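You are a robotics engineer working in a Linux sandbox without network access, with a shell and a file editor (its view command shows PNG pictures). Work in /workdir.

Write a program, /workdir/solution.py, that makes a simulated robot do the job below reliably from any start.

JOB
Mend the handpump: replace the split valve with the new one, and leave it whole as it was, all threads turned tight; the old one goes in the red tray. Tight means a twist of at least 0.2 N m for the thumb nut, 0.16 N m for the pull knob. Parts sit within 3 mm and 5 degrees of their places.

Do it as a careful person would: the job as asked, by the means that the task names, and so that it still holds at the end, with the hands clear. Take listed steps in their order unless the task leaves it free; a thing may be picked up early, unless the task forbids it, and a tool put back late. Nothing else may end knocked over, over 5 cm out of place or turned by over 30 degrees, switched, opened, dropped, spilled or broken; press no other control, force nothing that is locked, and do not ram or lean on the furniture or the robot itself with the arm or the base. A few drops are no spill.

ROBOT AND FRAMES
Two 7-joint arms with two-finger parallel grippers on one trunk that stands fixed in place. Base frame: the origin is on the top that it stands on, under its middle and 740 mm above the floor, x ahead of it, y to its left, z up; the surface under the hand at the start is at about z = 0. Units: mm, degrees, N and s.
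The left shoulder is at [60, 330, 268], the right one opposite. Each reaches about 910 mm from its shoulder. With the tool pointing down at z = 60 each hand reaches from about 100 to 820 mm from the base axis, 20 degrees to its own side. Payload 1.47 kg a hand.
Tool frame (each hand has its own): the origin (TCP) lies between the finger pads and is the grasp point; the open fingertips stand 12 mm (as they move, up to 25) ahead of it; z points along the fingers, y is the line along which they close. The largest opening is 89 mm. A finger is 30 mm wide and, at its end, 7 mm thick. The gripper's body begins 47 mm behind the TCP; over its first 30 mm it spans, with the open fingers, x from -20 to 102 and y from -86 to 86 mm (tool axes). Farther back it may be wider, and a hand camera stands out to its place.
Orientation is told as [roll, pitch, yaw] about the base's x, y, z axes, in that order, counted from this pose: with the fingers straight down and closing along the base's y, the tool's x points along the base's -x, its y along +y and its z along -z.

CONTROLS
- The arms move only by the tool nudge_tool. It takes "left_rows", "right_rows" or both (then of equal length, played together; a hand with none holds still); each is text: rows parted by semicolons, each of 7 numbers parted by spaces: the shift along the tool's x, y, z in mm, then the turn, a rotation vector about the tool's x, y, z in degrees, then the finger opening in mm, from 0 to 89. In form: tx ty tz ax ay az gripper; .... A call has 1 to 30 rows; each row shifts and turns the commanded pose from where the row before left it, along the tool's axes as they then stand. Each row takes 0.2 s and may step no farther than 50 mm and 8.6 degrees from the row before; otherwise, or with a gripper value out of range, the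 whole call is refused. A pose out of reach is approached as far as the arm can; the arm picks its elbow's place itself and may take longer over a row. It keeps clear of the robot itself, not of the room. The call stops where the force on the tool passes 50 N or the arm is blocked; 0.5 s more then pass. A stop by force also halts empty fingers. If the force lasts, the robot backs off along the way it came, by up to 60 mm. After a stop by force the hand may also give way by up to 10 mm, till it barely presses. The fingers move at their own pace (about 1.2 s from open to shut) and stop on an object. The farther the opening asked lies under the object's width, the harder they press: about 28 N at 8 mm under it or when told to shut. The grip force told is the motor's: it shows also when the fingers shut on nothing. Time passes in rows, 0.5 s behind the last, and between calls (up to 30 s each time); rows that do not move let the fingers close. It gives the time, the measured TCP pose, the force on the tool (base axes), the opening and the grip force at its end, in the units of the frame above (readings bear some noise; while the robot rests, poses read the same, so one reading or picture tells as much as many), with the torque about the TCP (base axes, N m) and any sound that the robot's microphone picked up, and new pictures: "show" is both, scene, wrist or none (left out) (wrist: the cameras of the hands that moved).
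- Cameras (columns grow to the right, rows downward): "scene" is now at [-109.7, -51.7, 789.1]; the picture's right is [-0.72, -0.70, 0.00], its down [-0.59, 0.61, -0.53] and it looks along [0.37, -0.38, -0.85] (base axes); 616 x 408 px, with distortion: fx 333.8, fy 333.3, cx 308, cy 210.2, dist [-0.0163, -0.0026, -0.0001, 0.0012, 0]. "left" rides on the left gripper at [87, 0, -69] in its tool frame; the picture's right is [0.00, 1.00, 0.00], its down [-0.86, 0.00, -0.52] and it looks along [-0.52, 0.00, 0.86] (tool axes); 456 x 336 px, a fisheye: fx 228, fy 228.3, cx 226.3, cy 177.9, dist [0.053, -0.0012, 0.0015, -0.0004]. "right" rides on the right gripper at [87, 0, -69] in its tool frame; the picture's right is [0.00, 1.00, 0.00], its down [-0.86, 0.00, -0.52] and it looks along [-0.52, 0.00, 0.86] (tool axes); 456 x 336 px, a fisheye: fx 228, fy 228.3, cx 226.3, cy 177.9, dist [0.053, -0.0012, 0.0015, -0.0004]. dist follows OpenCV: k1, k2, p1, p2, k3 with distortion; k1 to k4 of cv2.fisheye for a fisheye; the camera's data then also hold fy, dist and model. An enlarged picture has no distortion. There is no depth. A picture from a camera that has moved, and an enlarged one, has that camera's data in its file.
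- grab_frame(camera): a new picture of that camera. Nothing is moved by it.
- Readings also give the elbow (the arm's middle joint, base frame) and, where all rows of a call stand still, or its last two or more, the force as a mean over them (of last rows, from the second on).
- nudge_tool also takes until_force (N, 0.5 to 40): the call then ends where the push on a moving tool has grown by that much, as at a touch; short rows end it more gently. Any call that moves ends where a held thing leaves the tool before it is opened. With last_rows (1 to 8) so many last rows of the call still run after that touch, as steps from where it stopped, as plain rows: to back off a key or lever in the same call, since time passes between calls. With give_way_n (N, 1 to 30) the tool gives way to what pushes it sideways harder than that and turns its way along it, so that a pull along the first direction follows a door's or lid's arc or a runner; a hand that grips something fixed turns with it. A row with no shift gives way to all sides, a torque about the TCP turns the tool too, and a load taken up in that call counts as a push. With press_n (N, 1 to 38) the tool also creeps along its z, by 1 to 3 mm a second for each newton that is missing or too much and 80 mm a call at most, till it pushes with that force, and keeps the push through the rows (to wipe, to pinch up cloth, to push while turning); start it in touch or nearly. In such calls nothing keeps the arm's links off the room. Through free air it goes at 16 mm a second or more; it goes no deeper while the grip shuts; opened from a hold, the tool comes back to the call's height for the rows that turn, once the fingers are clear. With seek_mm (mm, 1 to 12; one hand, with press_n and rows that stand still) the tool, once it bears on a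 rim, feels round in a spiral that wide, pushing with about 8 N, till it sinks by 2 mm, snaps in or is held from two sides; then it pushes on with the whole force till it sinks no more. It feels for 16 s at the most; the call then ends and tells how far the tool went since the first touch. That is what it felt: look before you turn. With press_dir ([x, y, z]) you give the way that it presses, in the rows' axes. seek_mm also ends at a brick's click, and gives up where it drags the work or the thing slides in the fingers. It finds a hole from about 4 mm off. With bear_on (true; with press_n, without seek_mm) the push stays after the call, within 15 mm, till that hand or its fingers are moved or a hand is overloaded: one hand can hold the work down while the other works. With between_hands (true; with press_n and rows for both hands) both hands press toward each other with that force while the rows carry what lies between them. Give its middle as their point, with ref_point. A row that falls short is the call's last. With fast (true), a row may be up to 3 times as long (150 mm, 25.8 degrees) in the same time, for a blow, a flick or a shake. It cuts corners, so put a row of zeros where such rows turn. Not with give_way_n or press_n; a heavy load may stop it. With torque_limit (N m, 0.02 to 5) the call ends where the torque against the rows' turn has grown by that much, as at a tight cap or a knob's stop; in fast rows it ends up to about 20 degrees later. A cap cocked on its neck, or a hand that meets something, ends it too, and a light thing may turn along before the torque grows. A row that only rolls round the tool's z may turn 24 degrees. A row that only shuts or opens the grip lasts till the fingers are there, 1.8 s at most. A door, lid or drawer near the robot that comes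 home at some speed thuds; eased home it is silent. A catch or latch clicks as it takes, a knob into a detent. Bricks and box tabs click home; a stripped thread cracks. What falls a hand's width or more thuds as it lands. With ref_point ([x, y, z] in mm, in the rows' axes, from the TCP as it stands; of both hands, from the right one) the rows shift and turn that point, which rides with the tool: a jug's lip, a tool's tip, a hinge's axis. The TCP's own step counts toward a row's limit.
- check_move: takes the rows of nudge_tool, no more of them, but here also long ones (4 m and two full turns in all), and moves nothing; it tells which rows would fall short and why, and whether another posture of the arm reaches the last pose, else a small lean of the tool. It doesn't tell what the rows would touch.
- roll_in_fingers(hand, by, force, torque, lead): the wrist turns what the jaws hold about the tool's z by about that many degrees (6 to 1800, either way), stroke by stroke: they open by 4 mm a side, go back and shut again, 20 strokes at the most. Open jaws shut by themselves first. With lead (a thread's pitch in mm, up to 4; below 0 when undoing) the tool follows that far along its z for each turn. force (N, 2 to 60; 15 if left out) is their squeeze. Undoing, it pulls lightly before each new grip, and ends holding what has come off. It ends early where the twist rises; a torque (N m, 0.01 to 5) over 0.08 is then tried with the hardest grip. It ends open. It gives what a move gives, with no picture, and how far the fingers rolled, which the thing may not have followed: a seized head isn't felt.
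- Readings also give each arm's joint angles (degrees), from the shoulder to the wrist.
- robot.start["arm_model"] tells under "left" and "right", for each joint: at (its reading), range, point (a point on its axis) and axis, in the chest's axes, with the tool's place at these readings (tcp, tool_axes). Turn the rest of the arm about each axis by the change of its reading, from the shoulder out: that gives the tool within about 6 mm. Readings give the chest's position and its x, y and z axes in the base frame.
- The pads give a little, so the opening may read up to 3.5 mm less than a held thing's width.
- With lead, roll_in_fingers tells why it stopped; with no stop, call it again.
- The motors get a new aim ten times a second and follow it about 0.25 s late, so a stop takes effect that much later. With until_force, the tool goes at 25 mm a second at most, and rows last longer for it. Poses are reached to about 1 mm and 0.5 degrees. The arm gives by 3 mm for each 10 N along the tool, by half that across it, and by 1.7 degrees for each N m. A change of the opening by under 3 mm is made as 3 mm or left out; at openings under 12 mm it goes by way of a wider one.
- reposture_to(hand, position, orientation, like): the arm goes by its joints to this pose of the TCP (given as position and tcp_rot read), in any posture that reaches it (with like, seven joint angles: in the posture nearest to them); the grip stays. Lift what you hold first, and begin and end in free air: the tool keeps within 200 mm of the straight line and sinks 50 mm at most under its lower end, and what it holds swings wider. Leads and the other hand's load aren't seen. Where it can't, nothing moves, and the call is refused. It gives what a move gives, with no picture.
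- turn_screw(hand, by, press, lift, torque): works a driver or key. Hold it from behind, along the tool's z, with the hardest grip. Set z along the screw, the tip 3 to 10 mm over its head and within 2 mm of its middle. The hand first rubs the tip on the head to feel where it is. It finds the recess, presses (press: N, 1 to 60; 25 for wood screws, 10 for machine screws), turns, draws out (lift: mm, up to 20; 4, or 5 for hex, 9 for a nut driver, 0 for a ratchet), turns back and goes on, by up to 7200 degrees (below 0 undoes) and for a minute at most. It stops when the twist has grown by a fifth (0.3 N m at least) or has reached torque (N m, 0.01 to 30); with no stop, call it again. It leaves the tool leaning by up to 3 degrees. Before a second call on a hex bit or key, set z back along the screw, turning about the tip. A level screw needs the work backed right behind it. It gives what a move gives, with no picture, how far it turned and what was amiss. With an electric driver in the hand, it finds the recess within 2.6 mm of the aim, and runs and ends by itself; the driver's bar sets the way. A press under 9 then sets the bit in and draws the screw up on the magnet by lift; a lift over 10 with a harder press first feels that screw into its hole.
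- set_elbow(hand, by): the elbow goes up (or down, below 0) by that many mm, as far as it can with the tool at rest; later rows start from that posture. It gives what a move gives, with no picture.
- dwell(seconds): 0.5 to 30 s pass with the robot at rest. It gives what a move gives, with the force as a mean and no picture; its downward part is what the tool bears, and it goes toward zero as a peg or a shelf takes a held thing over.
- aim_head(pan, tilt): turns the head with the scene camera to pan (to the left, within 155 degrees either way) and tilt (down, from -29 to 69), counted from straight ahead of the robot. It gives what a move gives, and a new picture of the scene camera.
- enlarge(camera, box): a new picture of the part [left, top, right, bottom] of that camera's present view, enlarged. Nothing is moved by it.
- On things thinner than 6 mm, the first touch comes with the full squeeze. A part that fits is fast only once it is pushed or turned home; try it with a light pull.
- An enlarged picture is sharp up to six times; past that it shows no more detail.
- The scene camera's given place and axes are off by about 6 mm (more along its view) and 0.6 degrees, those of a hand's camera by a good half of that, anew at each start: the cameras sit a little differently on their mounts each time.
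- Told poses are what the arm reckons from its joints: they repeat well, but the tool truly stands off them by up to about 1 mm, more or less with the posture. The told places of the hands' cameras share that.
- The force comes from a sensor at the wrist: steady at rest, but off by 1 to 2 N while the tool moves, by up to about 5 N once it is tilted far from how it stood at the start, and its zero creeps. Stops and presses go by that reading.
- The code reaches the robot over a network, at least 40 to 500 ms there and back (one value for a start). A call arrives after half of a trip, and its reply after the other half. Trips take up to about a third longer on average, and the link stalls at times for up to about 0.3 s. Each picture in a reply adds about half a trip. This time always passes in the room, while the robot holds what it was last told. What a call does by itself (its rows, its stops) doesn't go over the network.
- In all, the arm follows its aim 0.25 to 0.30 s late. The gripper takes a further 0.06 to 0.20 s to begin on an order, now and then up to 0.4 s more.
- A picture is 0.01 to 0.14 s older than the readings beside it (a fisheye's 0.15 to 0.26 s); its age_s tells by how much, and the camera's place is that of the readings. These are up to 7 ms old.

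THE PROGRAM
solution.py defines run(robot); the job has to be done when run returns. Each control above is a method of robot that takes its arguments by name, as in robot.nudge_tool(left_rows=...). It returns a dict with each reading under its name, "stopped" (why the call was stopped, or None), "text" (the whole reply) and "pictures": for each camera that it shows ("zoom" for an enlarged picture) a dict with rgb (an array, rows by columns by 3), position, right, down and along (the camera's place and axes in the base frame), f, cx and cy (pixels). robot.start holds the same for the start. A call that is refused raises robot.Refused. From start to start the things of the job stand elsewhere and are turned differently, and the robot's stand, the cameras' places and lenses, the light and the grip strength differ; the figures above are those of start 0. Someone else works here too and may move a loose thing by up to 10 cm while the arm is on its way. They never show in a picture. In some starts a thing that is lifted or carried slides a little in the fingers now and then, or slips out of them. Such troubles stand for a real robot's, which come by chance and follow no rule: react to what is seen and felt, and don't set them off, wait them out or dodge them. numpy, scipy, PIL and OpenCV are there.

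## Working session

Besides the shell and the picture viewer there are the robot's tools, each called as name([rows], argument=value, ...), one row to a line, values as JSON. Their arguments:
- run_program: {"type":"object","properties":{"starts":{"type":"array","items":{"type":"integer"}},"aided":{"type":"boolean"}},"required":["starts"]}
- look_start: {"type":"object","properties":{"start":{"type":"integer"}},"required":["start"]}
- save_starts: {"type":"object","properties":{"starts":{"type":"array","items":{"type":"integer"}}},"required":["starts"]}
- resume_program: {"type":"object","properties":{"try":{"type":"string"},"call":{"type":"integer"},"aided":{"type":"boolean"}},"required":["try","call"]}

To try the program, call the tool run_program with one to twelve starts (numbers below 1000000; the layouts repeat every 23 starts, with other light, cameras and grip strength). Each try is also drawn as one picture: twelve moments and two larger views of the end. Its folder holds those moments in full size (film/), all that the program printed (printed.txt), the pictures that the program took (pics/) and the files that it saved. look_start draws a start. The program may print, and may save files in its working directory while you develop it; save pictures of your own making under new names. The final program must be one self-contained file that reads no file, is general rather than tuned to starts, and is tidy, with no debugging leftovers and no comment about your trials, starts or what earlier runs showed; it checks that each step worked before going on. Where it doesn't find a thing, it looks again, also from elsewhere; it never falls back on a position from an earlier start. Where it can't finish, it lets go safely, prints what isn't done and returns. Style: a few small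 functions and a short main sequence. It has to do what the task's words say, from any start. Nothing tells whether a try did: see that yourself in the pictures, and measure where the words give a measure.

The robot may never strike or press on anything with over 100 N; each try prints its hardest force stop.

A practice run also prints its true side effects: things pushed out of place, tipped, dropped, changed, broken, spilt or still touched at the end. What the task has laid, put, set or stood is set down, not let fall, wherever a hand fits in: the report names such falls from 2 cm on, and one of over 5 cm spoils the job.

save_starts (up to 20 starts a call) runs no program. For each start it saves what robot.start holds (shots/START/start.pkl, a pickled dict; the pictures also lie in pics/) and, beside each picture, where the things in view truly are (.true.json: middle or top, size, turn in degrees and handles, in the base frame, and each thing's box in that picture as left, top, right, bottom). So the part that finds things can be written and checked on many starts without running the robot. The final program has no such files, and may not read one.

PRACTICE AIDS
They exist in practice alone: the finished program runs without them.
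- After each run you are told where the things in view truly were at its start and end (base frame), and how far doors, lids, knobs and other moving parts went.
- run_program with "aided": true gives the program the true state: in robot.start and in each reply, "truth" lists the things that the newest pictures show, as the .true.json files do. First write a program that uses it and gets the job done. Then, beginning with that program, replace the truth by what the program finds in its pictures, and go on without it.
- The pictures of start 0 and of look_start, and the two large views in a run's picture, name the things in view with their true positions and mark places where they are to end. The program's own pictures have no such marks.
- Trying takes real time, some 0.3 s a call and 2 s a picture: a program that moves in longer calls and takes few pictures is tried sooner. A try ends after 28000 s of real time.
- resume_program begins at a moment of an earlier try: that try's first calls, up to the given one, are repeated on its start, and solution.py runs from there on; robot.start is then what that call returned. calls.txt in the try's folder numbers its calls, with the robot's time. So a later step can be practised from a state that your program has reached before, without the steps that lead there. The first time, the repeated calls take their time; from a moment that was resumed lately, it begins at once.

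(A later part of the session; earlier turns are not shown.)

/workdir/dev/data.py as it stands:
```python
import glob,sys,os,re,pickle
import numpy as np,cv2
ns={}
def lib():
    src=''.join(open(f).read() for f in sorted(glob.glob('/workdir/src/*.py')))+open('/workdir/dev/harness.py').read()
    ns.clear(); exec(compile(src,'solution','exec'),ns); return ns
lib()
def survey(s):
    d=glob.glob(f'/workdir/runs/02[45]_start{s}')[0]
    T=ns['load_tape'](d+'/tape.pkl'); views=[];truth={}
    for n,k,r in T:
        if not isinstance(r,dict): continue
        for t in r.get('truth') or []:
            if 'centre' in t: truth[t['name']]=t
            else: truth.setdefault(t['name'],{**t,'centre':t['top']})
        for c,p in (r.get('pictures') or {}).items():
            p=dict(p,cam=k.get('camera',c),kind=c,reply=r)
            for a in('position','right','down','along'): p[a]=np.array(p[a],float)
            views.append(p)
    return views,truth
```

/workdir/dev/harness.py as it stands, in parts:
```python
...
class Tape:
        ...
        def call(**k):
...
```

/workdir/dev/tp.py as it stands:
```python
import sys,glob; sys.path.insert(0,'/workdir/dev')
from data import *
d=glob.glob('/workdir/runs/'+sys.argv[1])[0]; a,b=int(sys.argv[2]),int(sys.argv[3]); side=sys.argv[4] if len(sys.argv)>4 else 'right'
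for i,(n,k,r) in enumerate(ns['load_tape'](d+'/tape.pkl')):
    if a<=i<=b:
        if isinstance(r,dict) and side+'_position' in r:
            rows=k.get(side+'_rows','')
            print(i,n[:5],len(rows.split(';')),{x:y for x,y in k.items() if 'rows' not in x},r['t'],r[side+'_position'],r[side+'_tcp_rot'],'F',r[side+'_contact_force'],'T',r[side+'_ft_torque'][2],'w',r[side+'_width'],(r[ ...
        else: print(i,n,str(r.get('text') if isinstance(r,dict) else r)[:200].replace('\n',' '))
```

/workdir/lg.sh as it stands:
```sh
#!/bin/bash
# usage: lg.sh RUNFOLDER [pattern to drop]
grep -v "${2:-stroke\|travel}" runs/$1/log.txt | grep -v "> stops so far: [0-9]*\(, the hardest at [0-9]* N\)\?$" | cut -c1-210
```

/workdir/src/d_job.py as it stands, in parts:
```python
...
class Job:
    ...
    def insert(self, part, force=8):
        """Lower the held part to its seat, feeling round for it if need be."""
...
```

run_program(starts=[23,24,25,26,27,29,34,36,38,41,43,44], aided=true)

```text
start 23: the program ran to its end; ended at 1719 s after 764 calls; force stops 0; side effects: none; picture: runs/028_start23/film.png
truly, at the start (base frame, mm): new valve middle [251.0, -476.0, 10.0], turned -101.0 degrees; pump barrel middle [177.0, -205.0, 62.0], turned -45.0 degrees; pump plunger middle [177.0, -205.0, 115.0], turned -45.0 degrees; spout head middle [161.0, -220.0, 111.0], turned -45.0 degrees; red gasket middle [177.0, -205.0, 136.0], turned -45.0 degrees; guide plate middle [177.0, -205.0, 151.0], turned -45.0 degrees; thumb nut middle [140.0, -168.0, 155.0], turned -45.0 degrees; thumb nut middle [214.0, -242.0, 155.0], turned -45.0 degrees; pull knob middle [177.0, -205.0, 197.0], turned -45.0 degrees; red tray top [403.0, -403.0, 4.0], turned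 -45.0 degrees; leaflet middle [224.0, 45.0, 133.0], turned -41.0 degrees; red tray middle [403.0, -403.0, 12.0], turned -45.0 degrees
truly, at the end (base frame, mm): new valve middle [177.0, -205.0, 34.0], turned -45.0 degrees; pump barrel middle [177.0, -204.0, 62.0], turned -45.0 degrees; spout head middle [162.0, -220.0, 111.0], turned -45.0 degrees; red gasket middle [178.0, -205.0, 136.0], turned -44.0 degrees; guide plate middle [177.0, -205.0, 151.0], turned -45.0 degrees; thumb nut middle [140.0, -168.0, 155.0], turned 36.0 degrees; thumb nut middle [214.0, -242.0, 155.0], turned -37.0 degrees; pull knob middle [177.0, -205.0, 197.0], turned -50.0 degrees; split valve middle [404.0, -403.0, 14.0], turned -168.0 degrees; red tray top [403.0, -403.0, 4.0], turned -45.0 degrees; leaflet middle [224.0, 45.0, 133.0], turned -41.0 degrees
The pump is mended.
sim 1718 real 2022 calls 765

start 24: the program ran to its end; ended at 1119 s after 473 calls; force stops 0; side effects: none; picture: runs/028_start24/film.png
truly, at the start (base frame, mm): new valve middle [369.0, -388.0, 10.0], turned -61.0 degrees; pump barrel middle [247.0, -276.0, 62.0], turned -45.0 degrees; spout head middle [232.0, -291.0, 111.0], turned -45.0 degrees; red gasket middle [247.0, -276.0, 136.0], turned -45.0 degrees; guide plate middle [247.0, -276.0, 151.0], turned -45.0 degrees; thumb nut middle [211.0, -239.0, 155.0], turned -45.0 degrees; thumb nut middle [284.0, -313.0, 155.0], turned -45.0 degrees; pull knob middle [247.0, -276.0, 197.0], turned -45.0 degrees; red tray top [245.0, -476.0, 4.0], turned -92.0 degrees; leaflet middle [286.0, -74.0, 133.0], turned -45.0 degrees
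truly, at the end (base frame, mm): new valve middle [248.0, -276.0, 34.0], turned -46.0 degrees; pump barrel middle [482.0, -489.0, 34.0], turned 3.0 degrees; pump plunger middle [544.0, -294.0, 72.0], turned -46.0 degrees; spout head middle [530.0, -308.0, 23.0], turned -45.0 degrees; red gasket middle [545.0, -293.0, 48.0], turned -45.0 degrees; guide plate middle [544.0, -294.0, 62.0], turned -46.0 degrees; thumb nut middle [397.0, -512.0, 8.0], turned -37.0 degrees; thumb nut middle [469.0, -404.0, 8.0], turned -6.0 degrees; pull knob middle [543.0, -296.0, 154.0], turned -46.0 degrees; split valve middle [247.0, -475.0, 14.0], turned -11.0 degrees; red tray top [245.0, -476.0, 4.0], turned -92.0 degrees; leaflet middle [286.0, -74.0, 133.0], turned -45.0 degrees
put in the new valve: the arm was stopped: out of reach
put in the new valve: the new valve is not seen
put in the new valve: the new valve is not seen
put in the new valve: the new valve is not seen
Not done: put in the new valve; put back the barrel; put back the head; run down the second nut; run down the first nut; make the first nut snug; tighten the second nut; tighten the first nut; try the second nut again
sim 1118 real 1137 calls 474

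start 25: the program ran to its end; ended at 930 s after 496 calls; force stops 0; side effects: none; picture: runs/028_start25/film.png
truly, at the start (base frame, mm): new valve middle [230.0, -87.0, 10.0], turned 90.0 degrees; pump barrel middle [180.0, 30.0, 62.0], turned -90.0 degrees; spout head middle [158.0, 30.0, 111.0], turned -90.0 degrees; red gasket middle [180.0, 30.0, 136.0], turned -90.0 degrees; guide plate middle [180.0, 30.0, 151.0], turned -90.0 degrees; thumb nut middle [180.0, 82.0, 155.0], turned -90.0 degrees; thumb nut middle [180.0, -22.0, 155.0], turned -90.0 degrees; pull knob middle [180.0, 30.0, 197.0], turned -90.0 degrees; red tray top [111.0, -170.0, 4.0], turned -10.0 degrees; leaflet middle [445.0, 280.0, 133.0], turned -83.0 degrees
truly, at the end (base frame, mm): new valve middle [180.0, 29.0, 34.0], turned -96.0 degrees; pump barrel middle [361.0, -248.0, 34.0], turned -117.0 degrees; pump plunger middle [424.0, -56.0, 72.0], turned -91.0 degrees; spout head middle [403.0, -56.0, 23.0], turned -90.0 degrees; red gasket middle [424.0, -56.0, 48.0], turned -90.0 degrees; guide plate middle [424.0, -56.0, 62.0], turned -91.0 degrees; thumb nut middle [276.0, -223.0, 8.0], turned 161.0 degrees; thumb nut middle [348.0, -164.0, 8.0], turned -155.0 degrees; pull knob middle [423.0, -56.0, 154.0], turned -91.0 degrees; split valve middle [132.0, -164.0, 14.0], turned -88.0 degrees; red tray top [111.0, -170.0, 4.0], turned -10.0 degrees; end wall middle [128.0, 651.0, 53.0], turned -90.0 degrees; feeder tub middle [6.0, 620.0, 47.0], turned 0.0 degrees; yellow front wall middle [192.0, 697.0, 53.0], turned -180.0 degrees; white long wall middle [192.0, 739.0, 53.0], turned -180.0 degrees; queen excluder middle [108.0, 528.0, 54.0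], turned 0.0 degrees
take off the second nut: the arm was stopped: stopped in row 13 (right hand): the held thing left the tool; the commanded pose is now the measured one
lift off the head: the arm was stopped: stopped in row 11 (right hand): the held thing left the tool; the commanded pose is now the measured one
put the split valve in the tray: the arm was stopped: stopped in row 6 (right hand): the held thing left the tool; the commanded pose is now the measured one
put in the new valve: the valve sits askew
put in the new valve: the valve is held the wrong way round
put in the new valve: the arm was stopped: stopped in row 7 (right hand): the held thing left the tool; the commanded pose is now the measured one
put in the new valve: the arm was stopped: stopped in row 14 (right hand): the held thing left the tool; the commanded pose is now the measured one
Not done: put in the new valve; put back the barrel; put back the head; run down the second nut; run down the first nut; make the first nut snug; tighten the second nut; tighten the first nut; try the second nut again
sim 930 real 942 calls 497

start 26: the program ran to its end; ended at 823 s after 404 calls; force stops 0; side effects: none; picture: runs/028_start26/film.png
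truly, at the start (base frame, mm): new valve middle [450.0, 71.0, 10.0], turned -32.0 degrees; pump barrel middle [134.0, -35.0, 62.0], turned 45.0 degrees; spout head middle [150.0, -51.0, 111.0], turned 45.0 degrees; red gasket middle [134.0, -35.0, 136.0], turned 45.0 degrees; guide plate middle [134.0, -35.0, 151.0], turned 45.0 degrees; thumb nut middle [98.0, -72.0, 155.0], turned 45.0 degrees; thumb nut middle [171.0, 1.0, 155.0], turned 45.0 degrees; pull knob middle [134.0, -35.0, 197.0], turned 45.0 degrees; red tray top [308.0, 83.0, 4.0], turned -45.0 degrees; red tray middle [308.0, 83.0, 12.0], turned -45.0 degrees
truly, at the end (base frame, mm): new valve middle [450.0, 71.0, 10.0], turned -32.0 degrees; pump barrel middle [63.0, 57.0, 25.0], turned -55.0 degrees; pump plunger middle [298.0, -101.0, 72.0], turned 45.0 degrees; spout head middle [313.0, -116.0, 23.0], turned 46.0 degrees; guide plate middle [298.0, -101.0, 62.0], turned 45.0 degrees; thumb nut middle [397.0, -20.0, 8.0], turned 22.0 degrees; thumb nut middle [239.0, -212.0, 8.0], turned 22.0 degrees; pull knob middle [300.0, -102.0, 154.0], turned 45.0 degrees; split valve middle [134.0, -36.0, 34.0], turned 45.0 degrees; red tray top [308.0, 83.0, 4.0], turned -45.0 degrees
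lift out the barrel: the arm was stopped: stopped in row 6 (right hand): the held thing left the tool; the commanded pose is now the measured one
lift out the barrel: the barrel is not seen
lift out the barrel: the barrel is not seen
lift out the barrel: the barrel is not seen
Not done: lift out the barrel; put the split valve in the tray; put in the new valve; put back the barrel; put back the head; run down the second nut; run down the first nut; make the first nut snug; tighten the second nut; tighten the first nut; try the second nut again
sim 823 real 876 calls 405

start 27: the program ran to its end; ended at 1631 s after 745 calls; force stops 0; side effects: none; picture: runs/028_start27/film.png
truly, at the start (base frame, mm): new valve middle [212.0, -429.0, 10.0], turned -165.0 degrees; pump barrel middle [247.0, -276.0, 62.0], turned -45.0 degrees; pump plunger middle [247.0, -276.0, 115.0], turned -45.0 degrees; spout head middle [232.0, -291.0, 111.0], turned -45.0 degrees; red gasket middle [247.0, -276.0, 136.0], turned -45.0 degrees; guide plate middle [247.0, -276.0, 151.0], turned -45.0 degrees; thumb nut middle [211.0, -239.0, 155.0], turned -45.0 degrees; thumb nut middle [284.0, -313.0, 155.0], turned -45.0 degrees; pull knob middle [247.0, -276.0, 197.0], turned -45.0 degrees; red tray top [397.0, -409.0, 4.0], turned 180.0 degrees; leaflet middle [296.0, -47.0, 133.0], turned -42.0 degrees; red tray middle [397.0, -409.0, 12.0], turned 180.0 degrees
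truly, at the end (base frame, mm): new valve middle [248.0, -276.0, 34.0], turned -43.0 degrees; pump barrel middle [248.0, -276.0, 62.0], turned -45.0 degrees; pump plunger middle [248.0, -275.0, 115.0], turned -50.0 degrees; spout head middle [232.0, -291.0, 111.0], turned -45.0 degrees; red gasket middle [248.0, -275.0, 136.0], turned -45.0 degrees; guide plate middle [248.0, -275.0, 151.0], turned -45.0 degrees; thumb nut middle [211.0, -239.0, 155.0], turned -11.0 degrees; thumb nut middle [284.0, -313.0, 155.0], turned 5.0 degrees; pull knob middle [248.0, -275.0, 197.0], turned -50.0 degrees; split valve middle [397.0, -407.0, 14.0], turned -53.0 degrees; red tray top [397.0, -409.0, 4.0], turned 180.0 degrees; leaflet middle [296.0, -47.0, 133.0], turned -42.0 degrees
The pump is mended.
sim 1631 real 1975 calls 746

start 29: the program ran to its end; ended at 1422 s after 761 calls; force stops 0; side effects: none; picture: runs/028_start29/film.png
truly, at the start (base frame, mm): new valve middle [434.0, 7.0, 10.0], turned 126.0 degrees; pump barrel middle [64.0, -106.0, 62.0], turned 45.0 degrees; spout head middle [79.0, -121.0, 111.0], turned 45.0 degrees; guide plate middle [64.0, -106.0, 151.0], turned 45.0 degrees; thumb nut middle [27.0, -143.0, 155.0], turned 45.0 degrees; thumb nut middle [100.0, -69.0, 155.0], turned 45.0 degrees; pull knob middle [64.0, -106.0, 197.0], turned 45.0 degrees; red tray top [238.0, 29.0, 4.0], turned 118.0 degrees; red tray middle [238.0, 29.0, 12.0], turned 118.0 degrees
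truly, at the end (base frame, mm): new valve middle [64.0, -106.0, 34.0], turned 45.0 degrees; pump barrel middle [63.0, -106.0, 62.0], turned 45.0 degrees; spout head middle [79.0, -121.0, 111.0], turned 45.0 degrees; guide plate middle [63.0, -106.0, 151.0], turned 45.0 degrees; thumb nut middle [27.0, -143.0, 155.0], turned 66.0 degrees; thumb nut middle [100.0, -69.0, 155.0], turned 46.0 degrees; pull knob middle [63.0, -106.0, 197.0], turned 40.0 degrees; split valve middle [238.0, 30.0, 14.0], turned 48.0 degrees; red tray top [238.0, 29.0, 4.0], turned 118.0 degrees
The pump is mended.
sim 1422 real 1628 calls 762

start 34: the program ran to its end; ended at 1437 s after 753 calls; force stops 0; side effects: none; picture: runs/028_start34/film.png
truly, at the start (base frame, mm): new valve middle [421.0, 56.0, 10.0], turned -3.0 degrees; pump barrel middle [134.0, -35.0, 62.0], turned 45.0 degrees; spout head middle [150.0, -51.0, 111.0], turned 45.0 degrees; red gasket middle [134.0, -35.0, 136.0], turned 45.0 degrees; guide plate middle [134.0, -35.0, 151.0], turned 45.0 degrees; thumb nut middle [98.0, -72.0, 155.0], turned 45.0 degrees; thumb nut middle [171.0, 1.0, 155.0], turned 45.0 degrees; pull knob middle [134.0, -35.0, 197.0], turned 45.0 degrees; red tray top [262.0, 96.0, 4.0], turned -163.0 degrees; red tray middle [262.0, 96.0, 12.0], turned -163.0 degrees
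truly, at the end (base frame, mm): pump barrel middle [134.0, -36.0, 62.0], turned 44.0 degrees; spout head middle [150.0, -50.0, 111.0], turned 45.0 degrees; guide plate middle [134.0, -35.0, 151.0], turned 45.0 degrees; thumb nut middle [98.0, -72.0, 155.0], turned 102.0 degrees; thumb nut middle [171.0, 1.0, 155.0], turned 32.0 degrees; pull knob middle [134.0, -35.0, 197.0], turned 40.0 degrees; split valve middle [264.0, 95.0, 14.0], turned 107.0 degrees; red tray top [262.0, 96.0, 4.0], turned -163.0 degrees
The pump is mended.
sim 1437 real 1658 calls 754

start 36: the program ran to its end; ended at 844 s after 437 calls; force stops 0; side effects: none; picture: runs/028_start36/film.png
truly, at the start (base frame, mm): new valve middle [269.0, 119.0, 10.0], turned 121.0 degrees; pump barrel middle [120.0, -30.0, 62.0], turned 90.0 degrees; pump plunger middle [120.0, -30.0, 115.0], turned 90.0 degrees; spout head middle [142.0, -30.0, 111.0], turned 90.0 degrees; red gasket middle [120.0, -30.0, 136.0], turned 90.0 degrees; guide plate middle [120.0, -30.0, 151.0], turned 90.0 degrees; thumb nut middle [120.0, -82.0, 155.0], turned 90.0 degrees; thumb nut middle [120.0, 22.0, 155.0], turned 90.0 degrees; pull knob middle [120.0, -30.0, 197.0], turned 90.0 degrees; red tray top [113.0, 123.0, 4.0], turned 72.0 degrees
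truly, at the end (base frame, mm): new valve middle [312.0, 183.0, 10.0], turned 117.0 degrees; pump barrel middle [301.0, 328.0, 34.0], turned 147.0 degrees; pump plunger middle [295.0, -104.0, 72.0], turned 90.0 degrees; spout head middle [316.0, -104.0, 23.0], turned 90.0 degrees; red gasket middle [295.0, -104.0, 48.0], turned 90.0 degrees; guide plate middle [295.0, -104.0, 62.0], turned 89.0 degrees; thumb nut middle [263.0, 255.0, 8.0], turned 144.0 degrees; thumb nut middle [299.0, 27.0, 8.0], turned 124.0 degrees; pull knob middle [297.0, -105.0, 154.0], turned 90.0 degrees; split valve middle [116.0, 124.0, 14.0], turned 107.0 degrees; red tray top [113.0, 123.0, 4.0], turned 72.0 degrees; end wall middle [44.0, -651.0, 53.0], turned 90.0 degrees; comb frame middle [80.0, -582.0, 60.0], turned 90.0 degrees; yellow front wall middle [108.0, -697.0, 53.0], turned 0.0 degrees; white long wall middle [108.0, -739.0, 53.0], turned 0.0 degrees; comb frame middle [80.0, -546.0, 60.0], turned 90.0 degrees
put in the new valve: the valve sits askew
put in the new valve: the valve is held the wrong way round
put in the new valve: the valve sits askew
put in the new valve: the valve is held the wrong way round
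Not done: put in the new valve; put back the barrel; put back the head; run down the second nut; run down the first nut; make the first nut snug; tighten the second nut; tighten the first nut; try the second nut again
sim 844 real 884 calls 438

start 38: the program ran to its end; ended at 1476 s after 753 calls; force stops 0; side effects: none; picture: runs/028_start38/film.png
truly, at the start (base frame, mm): new valve middle [297.0, -60.0, 10.0], turned 161.0 degrees; pump barrel middle [64.0, -106.0, 62.0], turned 45.0 degrees; pump plunger middle [64.0, -106.0, 115.0], turned 45.0 degrees; spout head middle [79.0, -121.0, 111.0], turned 45.0 degrees; red gasket middle [64.0, -106.0, 136.0], turned 45.0 degrees; guide plate middle [64.0, -106.0, 151.0], turned 45.0 degrees; thumb nut middle [27.0, -143.0, 155.0], turned 45.0 degrees; thumb nut middle [100.0, -69.0, 155.0], turned 45.0 degrees; pull knob middle [64.0, -106.0, 197.0], turned 45.0 degrees; red tray top [262.0, 120.0, 4.0], turned 45.0 degrees
truly, at the end (base frame, mm): new valve middle [64.0, -105.0, 34.0], turned 46.0 degrees; pump barrel middle [64.0, -106.0, 62.0], turned 45.0 degrees; spout head middle [79.0, -121.0, 111.0], turned 45.0 degrees; guide plate middle [64.0, -105.0, 151.0], turned 45.0 degrees; thumb nut middle [27.0, -143.0, 155.0], turned 94.0 degrees; thumb nut middle [100.0, -69.0, 155.0], turned 28.0 degrees; pull knob middle [64.0, -105.0, 197.0], turned 42.0 degrees; split valve middle [261.0, 119.0, 14.0], turned 27.0 degrees; red tray top [262.0, 120.0, 4.0], turned 45.0 degrees
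The pump is mended.
sim 1476 real 1651 calls 754

start 41: the program ran to its end; ended at 875 s after 434 calls; force stops 0; side effects: none; picture: runs/028_start41/film.png
truly, at the start (base frame, mm): new valve middle [320.0, 203.0, 10.0], turned -9.0 degrees; pump barrel middle [120.0, -30.0, 62.0], turned 90.0 degrees; spout head middle [142.0, -30.0, 111.0], turned 90.0 degrees; red gasket middle [120.0, -30.0, 136.0], turned 90.0 degrees; guide plate middle [120.0, -30.0, 151.0], turned 90.0 degrees; thumb nut middle [120.0, -82.0, 155.0], turned 90.0 degrees; thumb nut middle [120.0, 22.0, 155.0], turned 90.0 degrees; pull knob middle [120.0, -30.0, 197.0], turned 90.0 degrees; red tray top [144.0, 121.0, 4.0], turned 180.0 degrees
truly, at the end (base frame, mm): new valve middle [301.0, 135.0, 10.0], turned 118.0 degrees; pump barrel middle [276.0, 328.0, 34.0], turned 147.0 degrees; pump plunger middle [297.0, -91.0, 73.0], turned 90.0 degrees; spout head middle [317.0, -91.0, 23.0], turned 89.0 degrees; red gasket middle [296.0, -91.0, 48.0], turned 89.0 degrees; guide plate middle [297.0, -91.0, 62.0], turned 90.0 degrees; thumb nut middle [289.0, -224.0, 8.0], turned 123.0 degrees; thumb nut middle [289.0, 51.0, 8.0], turned 143.0 degrees; pull knob middle [300.0, -92.0, 154.0], turned 90.0 degrees; split valve middle [165.0, 118.0, 14.0], turned 87.0 degrees; red tray top [144.0, 121.0, 4.0], turned 180.0 degrees; end wall middle [44.0, -651.0, 53.0], turned 90.0 degrees; comb frame middle [80.0, -582.0, 60.0], turned 90.0 degrees; yellow front wall middle [108.0, -697.0, 53.0], turned 0.0 degrees; white long wall middle [108.0, -739.0, 53.0], turned 0.0 degrees; comb frame middle [80.0, -546.0, 60.0], turned 90.0 degrees
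put in the new valve: the valve sits askew
put in the new valve: the valve is held the wrong way round
put in the new valve: the valve sits askew
put in the new valve: the valve is held the wrong way round
Not done: put in the new valve; put back the barrel; put back the head; run down the second nut; run down the first nut; make the first nut snug; tighten the second nut; tighten the first nut; try the second nut again
sim 875 real 915 calls 435

start 43: the program ran to its end; ended at 947 s after 425 calls; force stops 0; side effects: none; picture: runs/028_start43/film.png
truly, at the start (base frame, mm): new valve middle [227.0, -39.0, 10.0], turned -136.0 degrees; pump barrel middle [120.0, -30.0, 62.0], turned 90.0 degrees; spout head middle [142.0, -30.0, 111.0], turned 90.0 degrees; red gasket middle [120.0, -30.0, 136.0], turned 90.0 degrees; guide plate middle [120.0, -30.0, 151.0], turned 90.0 degrees; thumb nut middle [120.0, -82.0, 155.0], turned 90.0 degrees; thumb nut middle [120.0, 22.0, 155.0], turned 90.0 degrees; pull knob middle [120.0, -30.0, 197.0], turned 90.0 degrees; red tray top [126.0, 138.0, 4.0], turned -41.0 degrees
truly, at the end (base frame, mm): new valve middle [227.0, -39.0, 10.0], turned -136.0 degrees; pump barrel middle [276.0, -188.0, 34.0], turned 87.0 degrees; pump plunger middle [296.0, 209.0, 73.0], turned 90.0 degrees; spout head middle [316.0, 209.0, 23.0], turned 90.0 degrees; red gasket middle [295.0, 209.0, 48.0], turned 90.0 degrees; guide plate middle [296.0, 209.0, 62.0], turned 90.0 degrees; thumb nut middle [301.0, -104.0, 8.0], turned 97.0 degrees; thumb nut middle [288.0, 77.0, 8.0], turned 113.0 degrees; pull knob middle [300.0, 208.0, 154.0], turned 90.0 degrees; split valve middle [240.0, -128.0,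 10.0], turned 92.0 degrees; red tray top [126.0, 138.0, 4.0], turned -41.0 degrees; end wall middle [44.0, -651.0, 53.0], turned 90.0 degrees; comb frame middle [80.0, -582.0, 60.0], turned 90.0 degrees; yellow front wall middle [108.0, -697.0, 53.0], turned 0.0 degrees; white long wall middle [108.0, -739.0, 53.0], turned 0.0 degrees; comb frame middle [80.0, -546.0, 60.0], turned 90.0 degrees
take off the second nut: the arm was stopped: stopped in row 12 (left hand): the held thing left the tool; the commanded pose is now the measured one
put the split valve in the tray: the split valve does not touch down
put the split valve in the tray: the split valve does not touch down
put the split valve in the tray: the split valve does not touch down
put the split valve in the tray: the split valve does not touch down
clear the hand: the split valve does not touch down
Not done: put the split valve in the tray; put in the new valve; put back the barrel; put back the head; run down the second nut; run down the first nut; make the first nut snug; tighten the second nut; tighten the first nut; try the second nut again
sim 947 real 998 calls 426

start 44: the program ran to its end; ended at 335 s after 346 calls; force stops 0; side effects: none; picture: runs/028_start44/film.png
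truly, at the start (base frame, mm): new valve middle [4.0, -168.0, 10.0], turned -68.0 degrees; pump barrel middle [180.0, 30.0, 62.0], turned -90.0 degrees; spout head middle [158.0, 30.0, 111.0], turned -90.0 degrees; red gasket middle [180.0, 30.0, 136.0], turned -90.0 degrees; guide plate middle [180.0, 30.0, 151.0], turned -90.0 degrees; thumb nut middle [180.0, 82.0, 155.0], turned -90.0 degrees; thumb nut middle [180.0, -22.0, 155.0], turned -90.0 degrees; pull knob middle [180.0, 30.0, 197.0], turned -90.0 degrees; red tray top [194.0, -170.0, 4.0], turned -38.0 degrees; leaflet middle [456.0, 271.0, 133.0], turned -76.0 degrees
truly, at the end (base frame, mm): new valve middle [4.0, -168.0, 10.0], turned -68.0 degrees; pump barrel middle [180.0, 30.0, 62.0], turned -90.0 degrees; spout head middle [158.0, 30.0, 111.0], turned -90.0 degrees; red gasket middle [180.0, 30.0, 136.0], turned -90.0 degrees; guide plate middle [180.0, 30.0, 151.0], turned -90.0 degrees; thumb nut middle [180.0, 82.0, 155.0], turned -90.0 degrees; thumb nut middle [180.0, -22.0, 155.0], turned -90.0 degrees; pull knob middle [180.0, 30.0, 197.0], turned -90.0 degrees; red tray top [194.0, -170.0, 4.0], turned -38.0 degrees; end wall middle [128.0, 651.0, 53.0], turned -90.0 degrees; feeder tub middle [6.0, 620.0, 47.0], turned 0.0 degrees; yellow front wall middle [192.0, 697.0, 53.0], turned -180.0 degrees; white long wall middle [192.0, 739.0, 53.0], turned -180.0 degrees; queen excluder middle [108.0, 528.0, 54.0], turned 0.0 degrees; comb frame middle [220.0, 582.0, 60.0], turned -90.0 degrees; comb frame middle [220.0, 546.0, 60.0], turned -90.0 degrees
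find the pump, the new valve and the tray: the arm cannot reach the place
find the pump, the new valve and the tray: the arm cannot reach the place
find the pump, the new valve and the tray: the arm cannot reach the place
find the pump, the new valve and the tray: the arm cannot reach the place
Not done: find the pump, the new valve and the tray; take off the first nut; take off the second nut; note where the rods were felt; lift off the head; lift out the barrel; put the split valve in the tray; put in the new valve; put back the barrel; put back the head; run down the second nut; run down the first nut; make the first nut snug; tighten the second nut; tighten the first nut; try the second nut again
sim 335 real 384 calls 347
```

```bash
cd /workdir; echo == 24; ./lg.sh 028_start24 stroke | awk '$1>690' | head -50; echo == 36;  ./lg.sh 028_start36 | awk '$1>640' | grep -v feel; echo == 41;  ./lg.sh 028_start41 | grep "valve"
```

```text
== 24
 706.7 #285  travel [ 247.1 -275.9   89.   102.1] J [  3. -53.  20. 180.  20.  53.  81.]
 719.4 #292 took split valve [ 247.1 -275.9   74.4  102.1] w 15.6 shift 0.47 F [-0.1 -0.4 -1. ]
 727.2 #296  travel [ 249.2 -473.4  260.   142.8] J [-19. -52. -13. 151. -10.  80.  12.]
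 727.2 #297 tray [ 246.1 -475.     0. ] 90
 739.6 #301  travel [ 246.1 -475.    54.   140. ] J [-22. -27. -21. 175. -18.  32.  14.]
 744.8 #303   feel 34.0 4 True 42.2 F [-0.4 -0.1  0.4]
 744.8 #303 let go split valve [ 246.3 -475.1   42.2  139.8] dz 3.2 w 15.6 F [-0.4 -0.1  0.4] phi -2
 752.5 #308  travel [ 246.1 -475.   260.   142.1] J [-20. -52. -13. 151. -10.  80.  12.]
 752.5 #309 tray [ 246.1 -474.8    0. ] 90
 772.4 #316  travel [ 367.7 -387.3  105.   109.5] J [-21. -19.  12. 158.   6.  41.  56.]
 772.4 #318    rings 3 12 [ 368.2 -386.9] [0.54 0.41] 0.78
 772.4 #318 locate new valve [ 368.2 -386.9    0. ] err [-0.77  1.13] yaw -60 -61.0 tilt 0
 781.3 #323  travel [ 368.2 -386.9   65.    87. ] J [-25. -12.  16. 160.   6.  31.  78.]
 793.5 #330 took new valve [ 368.2 -387.    50.2   87.3] w 15.6 shift 0.04 F [ 0.  -0.5 -0.7]
 808.1 #333  travel [ 247.2 -275.9   79.   102.1] J [  2. -51.  23. 181.  23.  50.  79.]
 830.8 #339    > right hand out of reach, approached as far as the arm can: row 1, 2, 3 (row 1: the arm would meet the robot's body; short by 0.0 mm and 0.0 degrees)
 830.8 #339 !! seek the arm was stopped: out of reach
 850.0 #344  travel [ 384. -596.   50.  150.] J [-12.  11. -26. 139.  10.  32. -17.]
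 854.6 #346   feel 30.0 4 True 41.0 F [-0.1 -0.7  0.2]
 854.6 #346 let go new valve [ 384.4 -595.9   41.   149.9] dz 6.0 w 15.6 F [-0.1 -0.7  0.2] phi 9
 864.9 #353  travel [ 384.4 -595.9  105.   140.7] J [-11.   2. -29. 137.   1.  41.  -1.]
 864.9 #355    rings 3 12 [ 384.7 -595.8] [0.34 0.03] 0.8
 864.9 #355 locate new valve [ 384.7 -595.8    0. ] err [-0.29  1.15] yaw -1 -2.0 tilt 0
 874.2 #361  travel [ 384.7 -595.8   65.   146. ] J [-12.   8. -28. 139.   6.  34. -10.]
 882.7 #365 took new valve [ 384.7 -595.8   49.9  146. ] w 15.6 shift -0.31 F [ 0.  -0.4 -0.7]
 898.6 #368  travel [ 247.1 -275.6   79.   102.1] J [  2. -51.  24. 181.  24.  50.  79.]
 916.0 #376   feel 54.0 8 True 59.3 F [-0.4 -0.4  0. ]
 916.0 #376 let go new valve [ 247.6 -275.6   59.3  102.1] dz 0.3 w 15.6 F [-0.4 -0.4  0. ] phi -94
 930.8 #383  travel [ 247.7 -275.9  129.   136.1] J [ 22. -58.  -7. 176.  -7.  62.  66.]
 930.8 #385    rings 3 12 [ 246.  -275.1] [-1.64  0.85] 0.39
 938.2 #388  travel [ 247.7 -275.9  340.   196.1] J [ 45. -59. -14. 140. -12.  98.  20.]
 938.2 #390    rings 3 150 [ 242.2 -277.3] [-5.5 -1.4] 0.78
 953.9 #394  travel [ 242.2 -277.3  105.   156.1] J [ 26. -58. -14. 179. -14.  59.  49.]
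 953.9 #396    rings 3 12 [ 232.9 -265.8] [-9.3 11.6] 0.41
 965.3 #400  travel [ 247.7 -275.9  340.   296.1] J [ 32. -57.  -8. 140.  -7.  97. -90.]
 965.3 #402    rings 3 150 [ 340.3 -215.3] [92.6 60.6] 0.43
 974.6 #405  travel [ 247.7 -275.9  340.    96.1] J [-40. -67.  24. 138.  24. 106.  61.]
 974.6 #407    rings 3 150 [ 335.6 -193.5] [87.9 82.4] 0.51
 974.6 #407 !! locate the new valve is not seen
 999.8 #415  travel [ 242.2 -277.3  105.   156.1] J [ -7. -62.  32. 178.  31.  64.  18.]
 999.8 #417    rings 3 12 [ 231.5 -268.2] [-10.7   9.2] 0.41
1006.6 #420  travel [ 242.2 -277.3  340.   196.1] J [ -2. -58.   9. 140.   8.  98. -12.]
1006.6 #422    rings 3 150 [ 242.6 -277.3] [0.44 0.05] 0.79
1022.5 #426  travel [ 242.6 -277.3  105.   156.1] J [ -7. -61.  31. 178.  30.  63.  18.]
1022.5 #428    rings 3 12 [ 231.3 -268.1] [-11.3   9.2] 0.4
1032.0 #431  travel [ 242.2 -277.3  340.   296.1] J [ 34. -58.  -9. 140.  -8.  97. -88.]
1032.0 #433    rings 3 150 [ 313.8 -189.3] [71.6 88. ] 0.43
1041.2 #436  travel [ 242.2 -277.3  340.    96.1] J [-38. -68.  23. 139.  22. 106.  62.]
1041.2 #438    rings 3 150 [ 336.1 -193.5] [93.9 83.9] 0.51
1041.2 #438 !! locate the new valve is not seen
== 36
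 648.5 #325    rings 3 12 [268.7 119.8] [-1.39  0.06] 0.8
 648.5 #325 locate new valve [268.7 119.8   0. ] err [-0.3   0.81] yaw 119 121.0 tilt 0
 662.0 #334 took new valve [268.7 119.5  50.  152. ] w 15.5 shift 0.27 F [-0.3  0.  -0.5]
 682.2 #343 let go new valve [120.7 -30.   59.1 123.3] dz 0.1 w 15.5 F [-0.4  0.7  0.7] phi 24
 692.6 #351    rings 3 12 [120.4 -30. ] [-0.13 -0.21] 0.59
 692.6 #351 locate new valve [120.4 -30.   24. ] err [0.42 1.01] yaw 106 92.0 tilt 0
 703.6 #360    rings 3 12 [120.5 -30.1] [ 0.13 -0.12] 0.58
 703.6 #360 locate new valve [120.5 -30.1  24. ] err [0.54 0.89] yaw 107 92.0 tilt 0
 722.1 #369 took new valve [119.8 -29.3  74.1 123. ] w 15.5 shift 0.12 F [-0.2  0.  -0.8]
 739.3 #375 let go new valve [312.4 183.8  34.5 150. ] dz -0.5 w 15.5 F [ 0.  -0.4  0.5] phi 0
 745.6 #383    rings 3 12 [312.4 183.2] [ 0.07 -0.66] 0.78
 745.6 #383 locate new valve [312.4 183.2   0. ] err [-0.63  0.2 ] yaw 118 119.0 tilt 0
 758.1 #392 took new valve [312.  183.   50.2 150.8] w 15.5 shift 0.18 F [-0.2  0.  -1. ]
 780.7 #402 let go new valve [120.8 -29.6  58.7 123.3] dz -0.3 w 15.5 F [-0.3  0.8  0.2] phi 24
 791.1 #410    rings 3 12 [120.  -29.1] [-0.72  0.36] 0.62
 791.1 #410 locate new valve [120.  -29.1  24. ] err [0.98 0.91] yaw 106 92.0 tilt 0
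 802.2 #419    rings 3 12 [119.6 -29. ] [-0.42  0.06] 0.63
 802.2 #419 locate new valve [119.6 -29.   24. ] err [0.56 0.97] yaw 105 92.0 tilt 0
 819.6 #427 took new valve [120.7 -29.5  74.  123.2] w 16.0 shift -0.44 F [-0.1 -0.1 -0.6]
 836.9 #433 let go new valve [311.9 183.4  34.  149.7] dz -1.0 w 16.0 F [-0.2  0.2  0.2] phi 0
== 41
  88.0 #68 locate new valve [319.3 201.6   0. ] err [-0.69 -1.36] yaw -9 -9.0 tilt 0
 614.8 #291 took split valve [119.2 -30.   74.6 123. ] w 15.7 shift -0.04 F [ 0.   0.7 -0.6]
 634.9 #301 let go split valve [164.7 118.2  39.2 120.2] dz 0.2 w 15.7 F [-0.4  0.6  0. ] phi 4
 660.0 #316 locate new valve [318.7 203.    0. ] err [-1.25  0.01] yaw -8 -9.0 tilt 0
 681.6 #329 took new valve [318.7 202.7  50.5  24.8] w 15.7 shift 0.07 F [ 0.   0.7 -0.8]
 703.1 #337 let go new valve [119.7 -30.4  58.9 122.3] dz -0.1 w 15.7 F [-0.5  0.9  0.3] phi 23
 715.0 #346 locate new valve [119.  -28.9  24. ] err [-0.97  0.07] yaw 101 89.0 tilt 0
 727.9 #356 locate new valve [119. -29.  24.] err [-1.02 -0.01] yaw 102 89.0 tilt 0
 747.3 #365 took new valve [119.2 -30.3  73.8 122.6] w 15.7 shift -0.49 F [-0.6  0.4 -0.6]
 765.0 #371 let go new valve [300.4 135.6  34.6 150. ] dz -0.4 w 15.7 F [-0.6  0.2  0.6] phi 9
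 772.4 #379 locate new valve [299.6 135.8   0. ] err [-1.42 -0.2 ] yaw 115 116.0 tilt 0
 785.8 #388 took new valve [299.2 135.7  50.8 148.1] w 15.7 shift -0.39 F [-0.7  0.4 -0.4]
 807.1 #397 let go new valve [119.5 -29.7  59.5 122.8] dz 0.5 w 15.7 F [-0.5  0.9  0.6] phi 23
 818.0 #405 locate new valve [119.5 -30.3  24. ] err [-1.52  0.65] yaw 103 91.0 tilt 0
 829.5 #414 locate new valve [119.7 -30.2  24. ] err [-1.3   0.81] yaw 104 91.0 tilt 0
 849.7 #424 took new valve [119.2 -29.6  74.8 122.5] w 15.7 shift 0.03 F [-0.4  0.2 -0.9]
 867.1 #430 let go new valve [299.9 135.3  35.2 150. ] dz 0.2 w 15.7 F [-0.6  0.7  0. ] phi 9
```

```bash
cd /workdir; echo == 25; ./lg.sh 028_start25 stroke | awk '$1>370' | grep -v "rings\|!!\|bears" | sed 's/J \[.*//; s/the commanded pose.*//' ; echo == 26;  ./lg.sh 028_start26 stroke | awk '$1>490' | head -30| sed 's/J \[.*//'
```

```text
== 25
 446.4 #221   feel 192.4 5 False 192.7 F [-0.1  0.5 -0.8]
 448.3 #222 took second thumb nut [180.   82.  208.6 -49.5] w 25.2 shift 0.27 F [ 0.   0.2 -0.7]
 451.7 #225    > heard: thud / stopped in row 13 (right hand): the held thing left the tool; 
 468.2 #232  travel [279.7 -92.  101.  267.3] 
 472.9 #237  travel [279.7 -92.  340.  227.3] 
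 486.4 #243  travel [269.9 -50.7 101.  273.1] 
 486.4 #245 locate second thumb nut [268.9 -51.1   0. ] err [-0.1  -1.14] yaw -90 -139.0 tilt 0
 494.5 #250  travel [268.9 -51.1  61.  270.4] 
 504.1 #257 took second thumb nut [268.3 -51.   45.6 -89.6] w 25.2 shift 0.55 F [ 0.2  0.  -0.7]
 514.0 #261  travel [ 276. -224.   46.  210.] 
 518.7 #263   feel 26.0 4 True 31.1 F [0.1 0.  0.5]
 518.7 #263 let go second thumb nut [ 275.7 -223.6   31.1 -150. ] dz 0.1 w 25.2 F [0.1 0.  0.5] phi 4
 525.1 #267 felt [179.9  30.2   0. ] -90.0 [0.04 0.79 0.  ]
 539.4 #275  travel [ 179.9   30.2  238.  -180. ] 
 550.9 #283    > stopped in row 11 (right hand): the held thing left the tool; 
 561.2 #290  travel [180.3  30.5 278.  251.5] 
 561.2 #292 locate head [179.4  31.   43. ] err [-0.57  0.97] yaw -90 -90.0 tilt 0
 569.7 #297  travel [ 179.9   30.2  238.  -180. ] 
 584.9 #304 took head [ 179.7   30.   350.4 -179.9] w 39.2 shift -0.34 F [ 0.2  0.1 -8.6]
 595.8 #308  travel [ 420.  -56.  180. -180.] 
 602.3 #311   feel 160.0 4 True 166.3 F [ 0.6  0.1 -7.5]
 602.3 #311 let go head [ 419.1  -56.4  166.3 -179.8] dz 1.3 w 39.2 F [ 0.6  0.1 -7.5] phi -37
 621.1 #320  travel [ 179.9   30.2  134.  -123. ] 
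 630.7 #327 took barrel [ 180.1   30.4  119.1 -123. ] w 52.2 shift 0.19 F [ 0.3 -0.3 -3.1]
 643.4 #331  travel [ 360. -248.   91.  210.] 
 648.3 #333   feel 71.0 4 True 75.9 F [ 0.2  0.1 -3.1]
 648.3 #333 let go barrel [ 360.4 -247.7   75.9 -149.8] dz -0.1 w 52.2 F [ 0.2  0.1 -3.1] phi 15
 668.2 #342  travel [ 179.9   30.2   89.  -123. ] 
 676.8 #348    > stopped in row 6 (right hand): the held thing left the tool; 
 688.5 #355  travel [180.2  30.7 129.  251.6] 
 688.5 #357 locate split valve [180.   29.1  24. ] err [-1.01 -0.92] yaw -90 -91.0 tilt 0
 698.3 #361  travel [ 179.9   30.2   89.  -123. ] 
 705.3 #365 took split valve [ 179.7   30.2   74.  -122.9] w 15.5 shift 0.11 F [ 0.2 -0.1 -1.4]
 709.8 #368  travel [ 108.5 -170.   260.   253.1] 
 709.8 #369 tray [ 110.2 -169.5    0. ] 170
 721.3 #373  travel [ 131.5 -164.1   54.   240. ] 
 727.5 #376   feel 34.0 4 True 38.9 F [-0.1  0.   0. ]
 727.5 #376 let go split valve [ 131.9 -164.    38.9 -119.8] dz -0.1 w 15.5 F [-0.1  0.   0. ] phi -6
 735.4 #382  travel [ 110.2 -169.5  260.   252.6] 
 735.4 #383 tray [ 109.9 -169.3    0. ] 170
 753.6 #390  travel [229.6 -86.8 105.  155.1] 
 753.6 #392 locate new valve [229.6 -86.    0. ] err [-0.42  1.03] yaw 89 90.0 tilt 0
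 763.0 #397  travel [229.6 -86.   65.  122. ] 
 772.5 #404 took new valve [229.7 -85.8  50.6 121.9] w 15.5 shift 0.26 F [ 0.  -0.3 -1.1]
 786.9 #408  travel [179.8  30.4  79.  -57. ] 
 792.8 #411   feel 54.0 8 True 62.6 F [ 0.5 -3.1  1.5]
 801.5 #412  SEEK [179.1  29.4  57.5 -58. ]
 801.5 #412 let go new valve [179.1  29.4  57.5 -58. ] dz -1.5 w 15.5 F [-0.3 -0.4  6.5] phi 50
 812.5 #418  travel [179.2  29.2 129.  251.6] 
 812.5 #420 locate new valve [178.4  29.5  24. ] err [-0.59 -0.52] yaw -85 -85.0 tilt 0
 823.3 #427  travel [178.4  29.5 129.  251.8] 
 823.3 #429 locate new valve [179.   29.8  24. ] err [-0.02 -0.25] yaw -85 -85.0 tilt 0
 833.1 #433  travel [ 179.9   30.2   89.  -123. ] 
 842.5 #440 took new valve [ 179.6   30.    73.5 -123.2] w 15.5 shift -0.59 F [-0.1  0.2 -1.3]
 856.5 #446  travel [ 492. -236.   50.  180.] 
 861.6 #448   feel 30.0 4 True 34.9 F [-0.3 -0.1  0. ]
 861.6 #448 let go new valve [ 492.8 -235.7   34.9  179.8] dz -0.1 w 15.5 F [-0.3 -0.1  0. ] phi -12
 869.0 #455  travel [ 493.4 -235.7  105.   192.3] 
 869.0 #457 locate new valve [ 491.9 -235.4    0. ] err [-0.1   0.59] yaw -142 -142.0 tilt 0
 875.1 #463  travel [ 491.9 -235.4   65.   185. ] 
 883.8 #469 took new valve [ 492.1 -235.8   50.6 -175. ] w 15.5 shift 0.07 F [-0.3  0.3 -0.5]
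 885.8 #471    > stopped in row 7 (right hand): the held thing left the tool; 
 898.7 #478  travel [ 491.7 -235.2  105.   192.4] 
 898.7 #480 locate new valve [ 490.3 -236.7    0. ] err [-0.65  0.29] yaw -144 -143.0 tilt 0
 904.5 #485  travel [ 490.3 -236.7   65.   183. ] 
 911.6 #489 took new valve [ 490.2 -236.6   49.3 -177.3] w 15.9 shift 0.33 F [-0.3 -0.1 -1.2]
 922.4 #492    > stopped in row 14 (right hand): the held thing left the tool; 
 929.5 #496  travel [180.2  30.5 430.  251.6] 
== 26
 491.1 #225   feel 192.6 5 False 192.5 F [ 0.2  0.4 -0.8]
 493.1 #226 took second thumb nut [ 97.7 -71.9 207.9 -95.3] w 25.2 shift 1.25 F [ 0.   0.2 -0.8]
 507.8 #230  travel [396. -20.  46. 210.] 
 513.3 #232   feel 26.0 4 True 32.1 F [-0.1  0.2  0.6]
 513.3 #232 let go second thumb nut [ 396.6  -19.9   32.1 -150. ] dz 1.1 w 25.2 F [-0.1  0.2  0.6] phi -13
 520.1 #236 felt [134.4 -35.6   0. ] 44.9 [0.2  0.58 0.  ]
 535.0 #243  travel [134.4 -35.6 238.  -45.1] 
 542.4 #247   bears -0.41
 551.8 #250   bears 8.5
 551.8 #250 took head [134.4 -35.5 350.3 -44.9] w 39.2 shift -0.26 F [ 0.2  0.3 -8.5]
 564.2 #255  travel [ 300.  -104.   180.   -45.1] 
 571.0 #258   feel 160.0 4 True 166.2 F [ 0.2  0.2 -8.4]
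 571.0 #258 let go head [ 299.9 -103.4  166.2  -44.9] dz 1.2 w 39.5 F [ 0.2  0.2 -8.4] phi 92
 591.6 #267  travel [ 134.4  -35.6  134.  -102.1] 
 599.5 #271 took barrel [ 134.7  -34.6  119.9 -102.3] w 52.1 shift 0.63 F [ 0.2  0.1 -2.8]
 601.9 #274    > stopped in row 6 (right hand): the held thing left the tool; the commanded pose is now the measured one
 601.9 #274 !! travel the arm was stopped: stopped in row 6 (right hand): the held thing left the tool; the commanded pose is now the measured one
 614.8 #281  travel [134.8 -35.2 174.  255.8] 
 614.8 #283    rings 2 12 [147. -23.] [12.2 12.2] 0.1
 619.0 #286  travel [134.8 -35.2 340.  255.8] 
 619.0 #288    rings 2 150 [134.6 -15.4] [-0.2 19.8] 0.47
 630.5 #292  travel [134.6 -15.4 146.  256.7] 
 630.5 #294    rings 2 12 [137.9 -18. ] [ 3.3 -2.5] 0.47
 637.6 #297  travel [134.8 -35.2 340.  355.8] 
 637.6 #299    rings 2 150 [113.9 -31.2] [-20.9   4. ] 0.43
 652.0 #303  travel [113.9 -31.2 146.  259.8] 
 652.0 #305    rings 2 12 [117. -19.] [ 3.1 12.2] 0.13
 659.4 #308  travel [134.8 -35.2 340.  155.8] 
 659.4 #310    rings 2 150 [153.4 -45.4] [ 18.6 -10.2] 0.5
 673.6 #314  travel [153.4 -45.4 146.  251.8] 
```

```bash
cd /workdir; cat > dev/pic.py <<'E'
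import sys; sys.path.insert(0,'/workdir/dev')
from data import *
# usage: pic.py COLS SIZE run:call[,call] ...
cols,size=int(sys.argv[1]),int(sys.argv[2]); ims=[]
for a in sys.argv[3:]:
    d,idx=a.split(':'); T=ns['load_tape']('/workdir/runs/'+d+'/tape.pkl')
    for i in idx.split(','):
        p=list(T[int(i)][2]['pictures'].values())[0]['rgb']; k=size/max(p.shape[:2])
        im=np.zeros((size,size,3),np.uint8); q=cv2.resize(p,None,fx=k,fy=k)[:size,:size]; im[:q.shape[0],:q.shape[1]]=q
        ims.append(cv2.putText(im,d[9:]+':'+i,(3,16),0,.55,(255,255,0),1))
while len(ims)%cols: ims.append(ims[0]*0)
cv2.imwrite('/workdir/view/a.png',np.vstack([np.hstack(ims[i:i+cols]) for i in range(0,len(ims),cols)])[...,::-1])
E
python3 dev/pic.py 4 400 028_start36:351,410 028_start41:346 028_start24:385 028_start26:282,283,287,288; python3 dev/tp.py 028_start26 266 277
```

```text
266 nudge 11 {} 585.3 [134.7, -35.2, 266.7] [-0.2, -0.2, -102.4] F [0.3, 0.1, -0.3] T 0.01 w 67.5 
267 nudge 16 {'until_force': 6} 591.6 [134.3, -35.3, 134.5] [0.2, 0.2, -101.8] F [0.3, 0.3, -0.3] T 0.01 w 67.5 
268 nudge 1 {} 592.7 [134.4, -35.3, 134.6] [0.2, 0.2, -101.8] F [0.1, 0.2, -0.3] T 0.01 w 67.5 
269 nudge 10 {'until_force': 6} 595.5 [134.6, -35.0, 104.8] [0.2, 0.1, -102.3] F [0.2, 0.1, -0.2] T 0.01 w 67.5 
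270 nudge 2 {} 597.4 [134.7, -35.0, 104.9] [0.2, 0.1, -102.3] F [0.4, 0.3, 0.0] T 0.01 w 52.1 
271 nudge 6 {} 599.5 [134.7, -34.6, 119.9] [0.2, 0.1, -102.3] F [0.2, 0.1, -2.8] T 0.0 w 52.1 
272 check_move every row is in reach
273 check_move every row is in reach
274 nudge 18 {} 601.9 [134.8, -35.2, 230.4] [-0.4, 0.0, -102.3] F [-0.1, 0.3, -0.5] T 0.01 w 41.7 stopped in row 6 (right hand): the held thing left the tool; the comma
275 nudge 2 {} 603.6 [134.7, -34.9, 230.7] [0.2, 0.0, -102.3] F [0.0, 0.3, -0.3] T 0.0 w 51.5 
276 nudge 7 {} 605.8 [134.3, -35.0, 280.2] [0.2, 0.0, -102.3] F [0.3, 0.3, -0.3] T 0.01 w 51.5 
277 nudge 2 {} 607.7 [134.2, -35.1, 279.8] [0.2, 0.0, -102.3] F [0.2, 0.3, -0.4] T 0.01 w 79.5 
```

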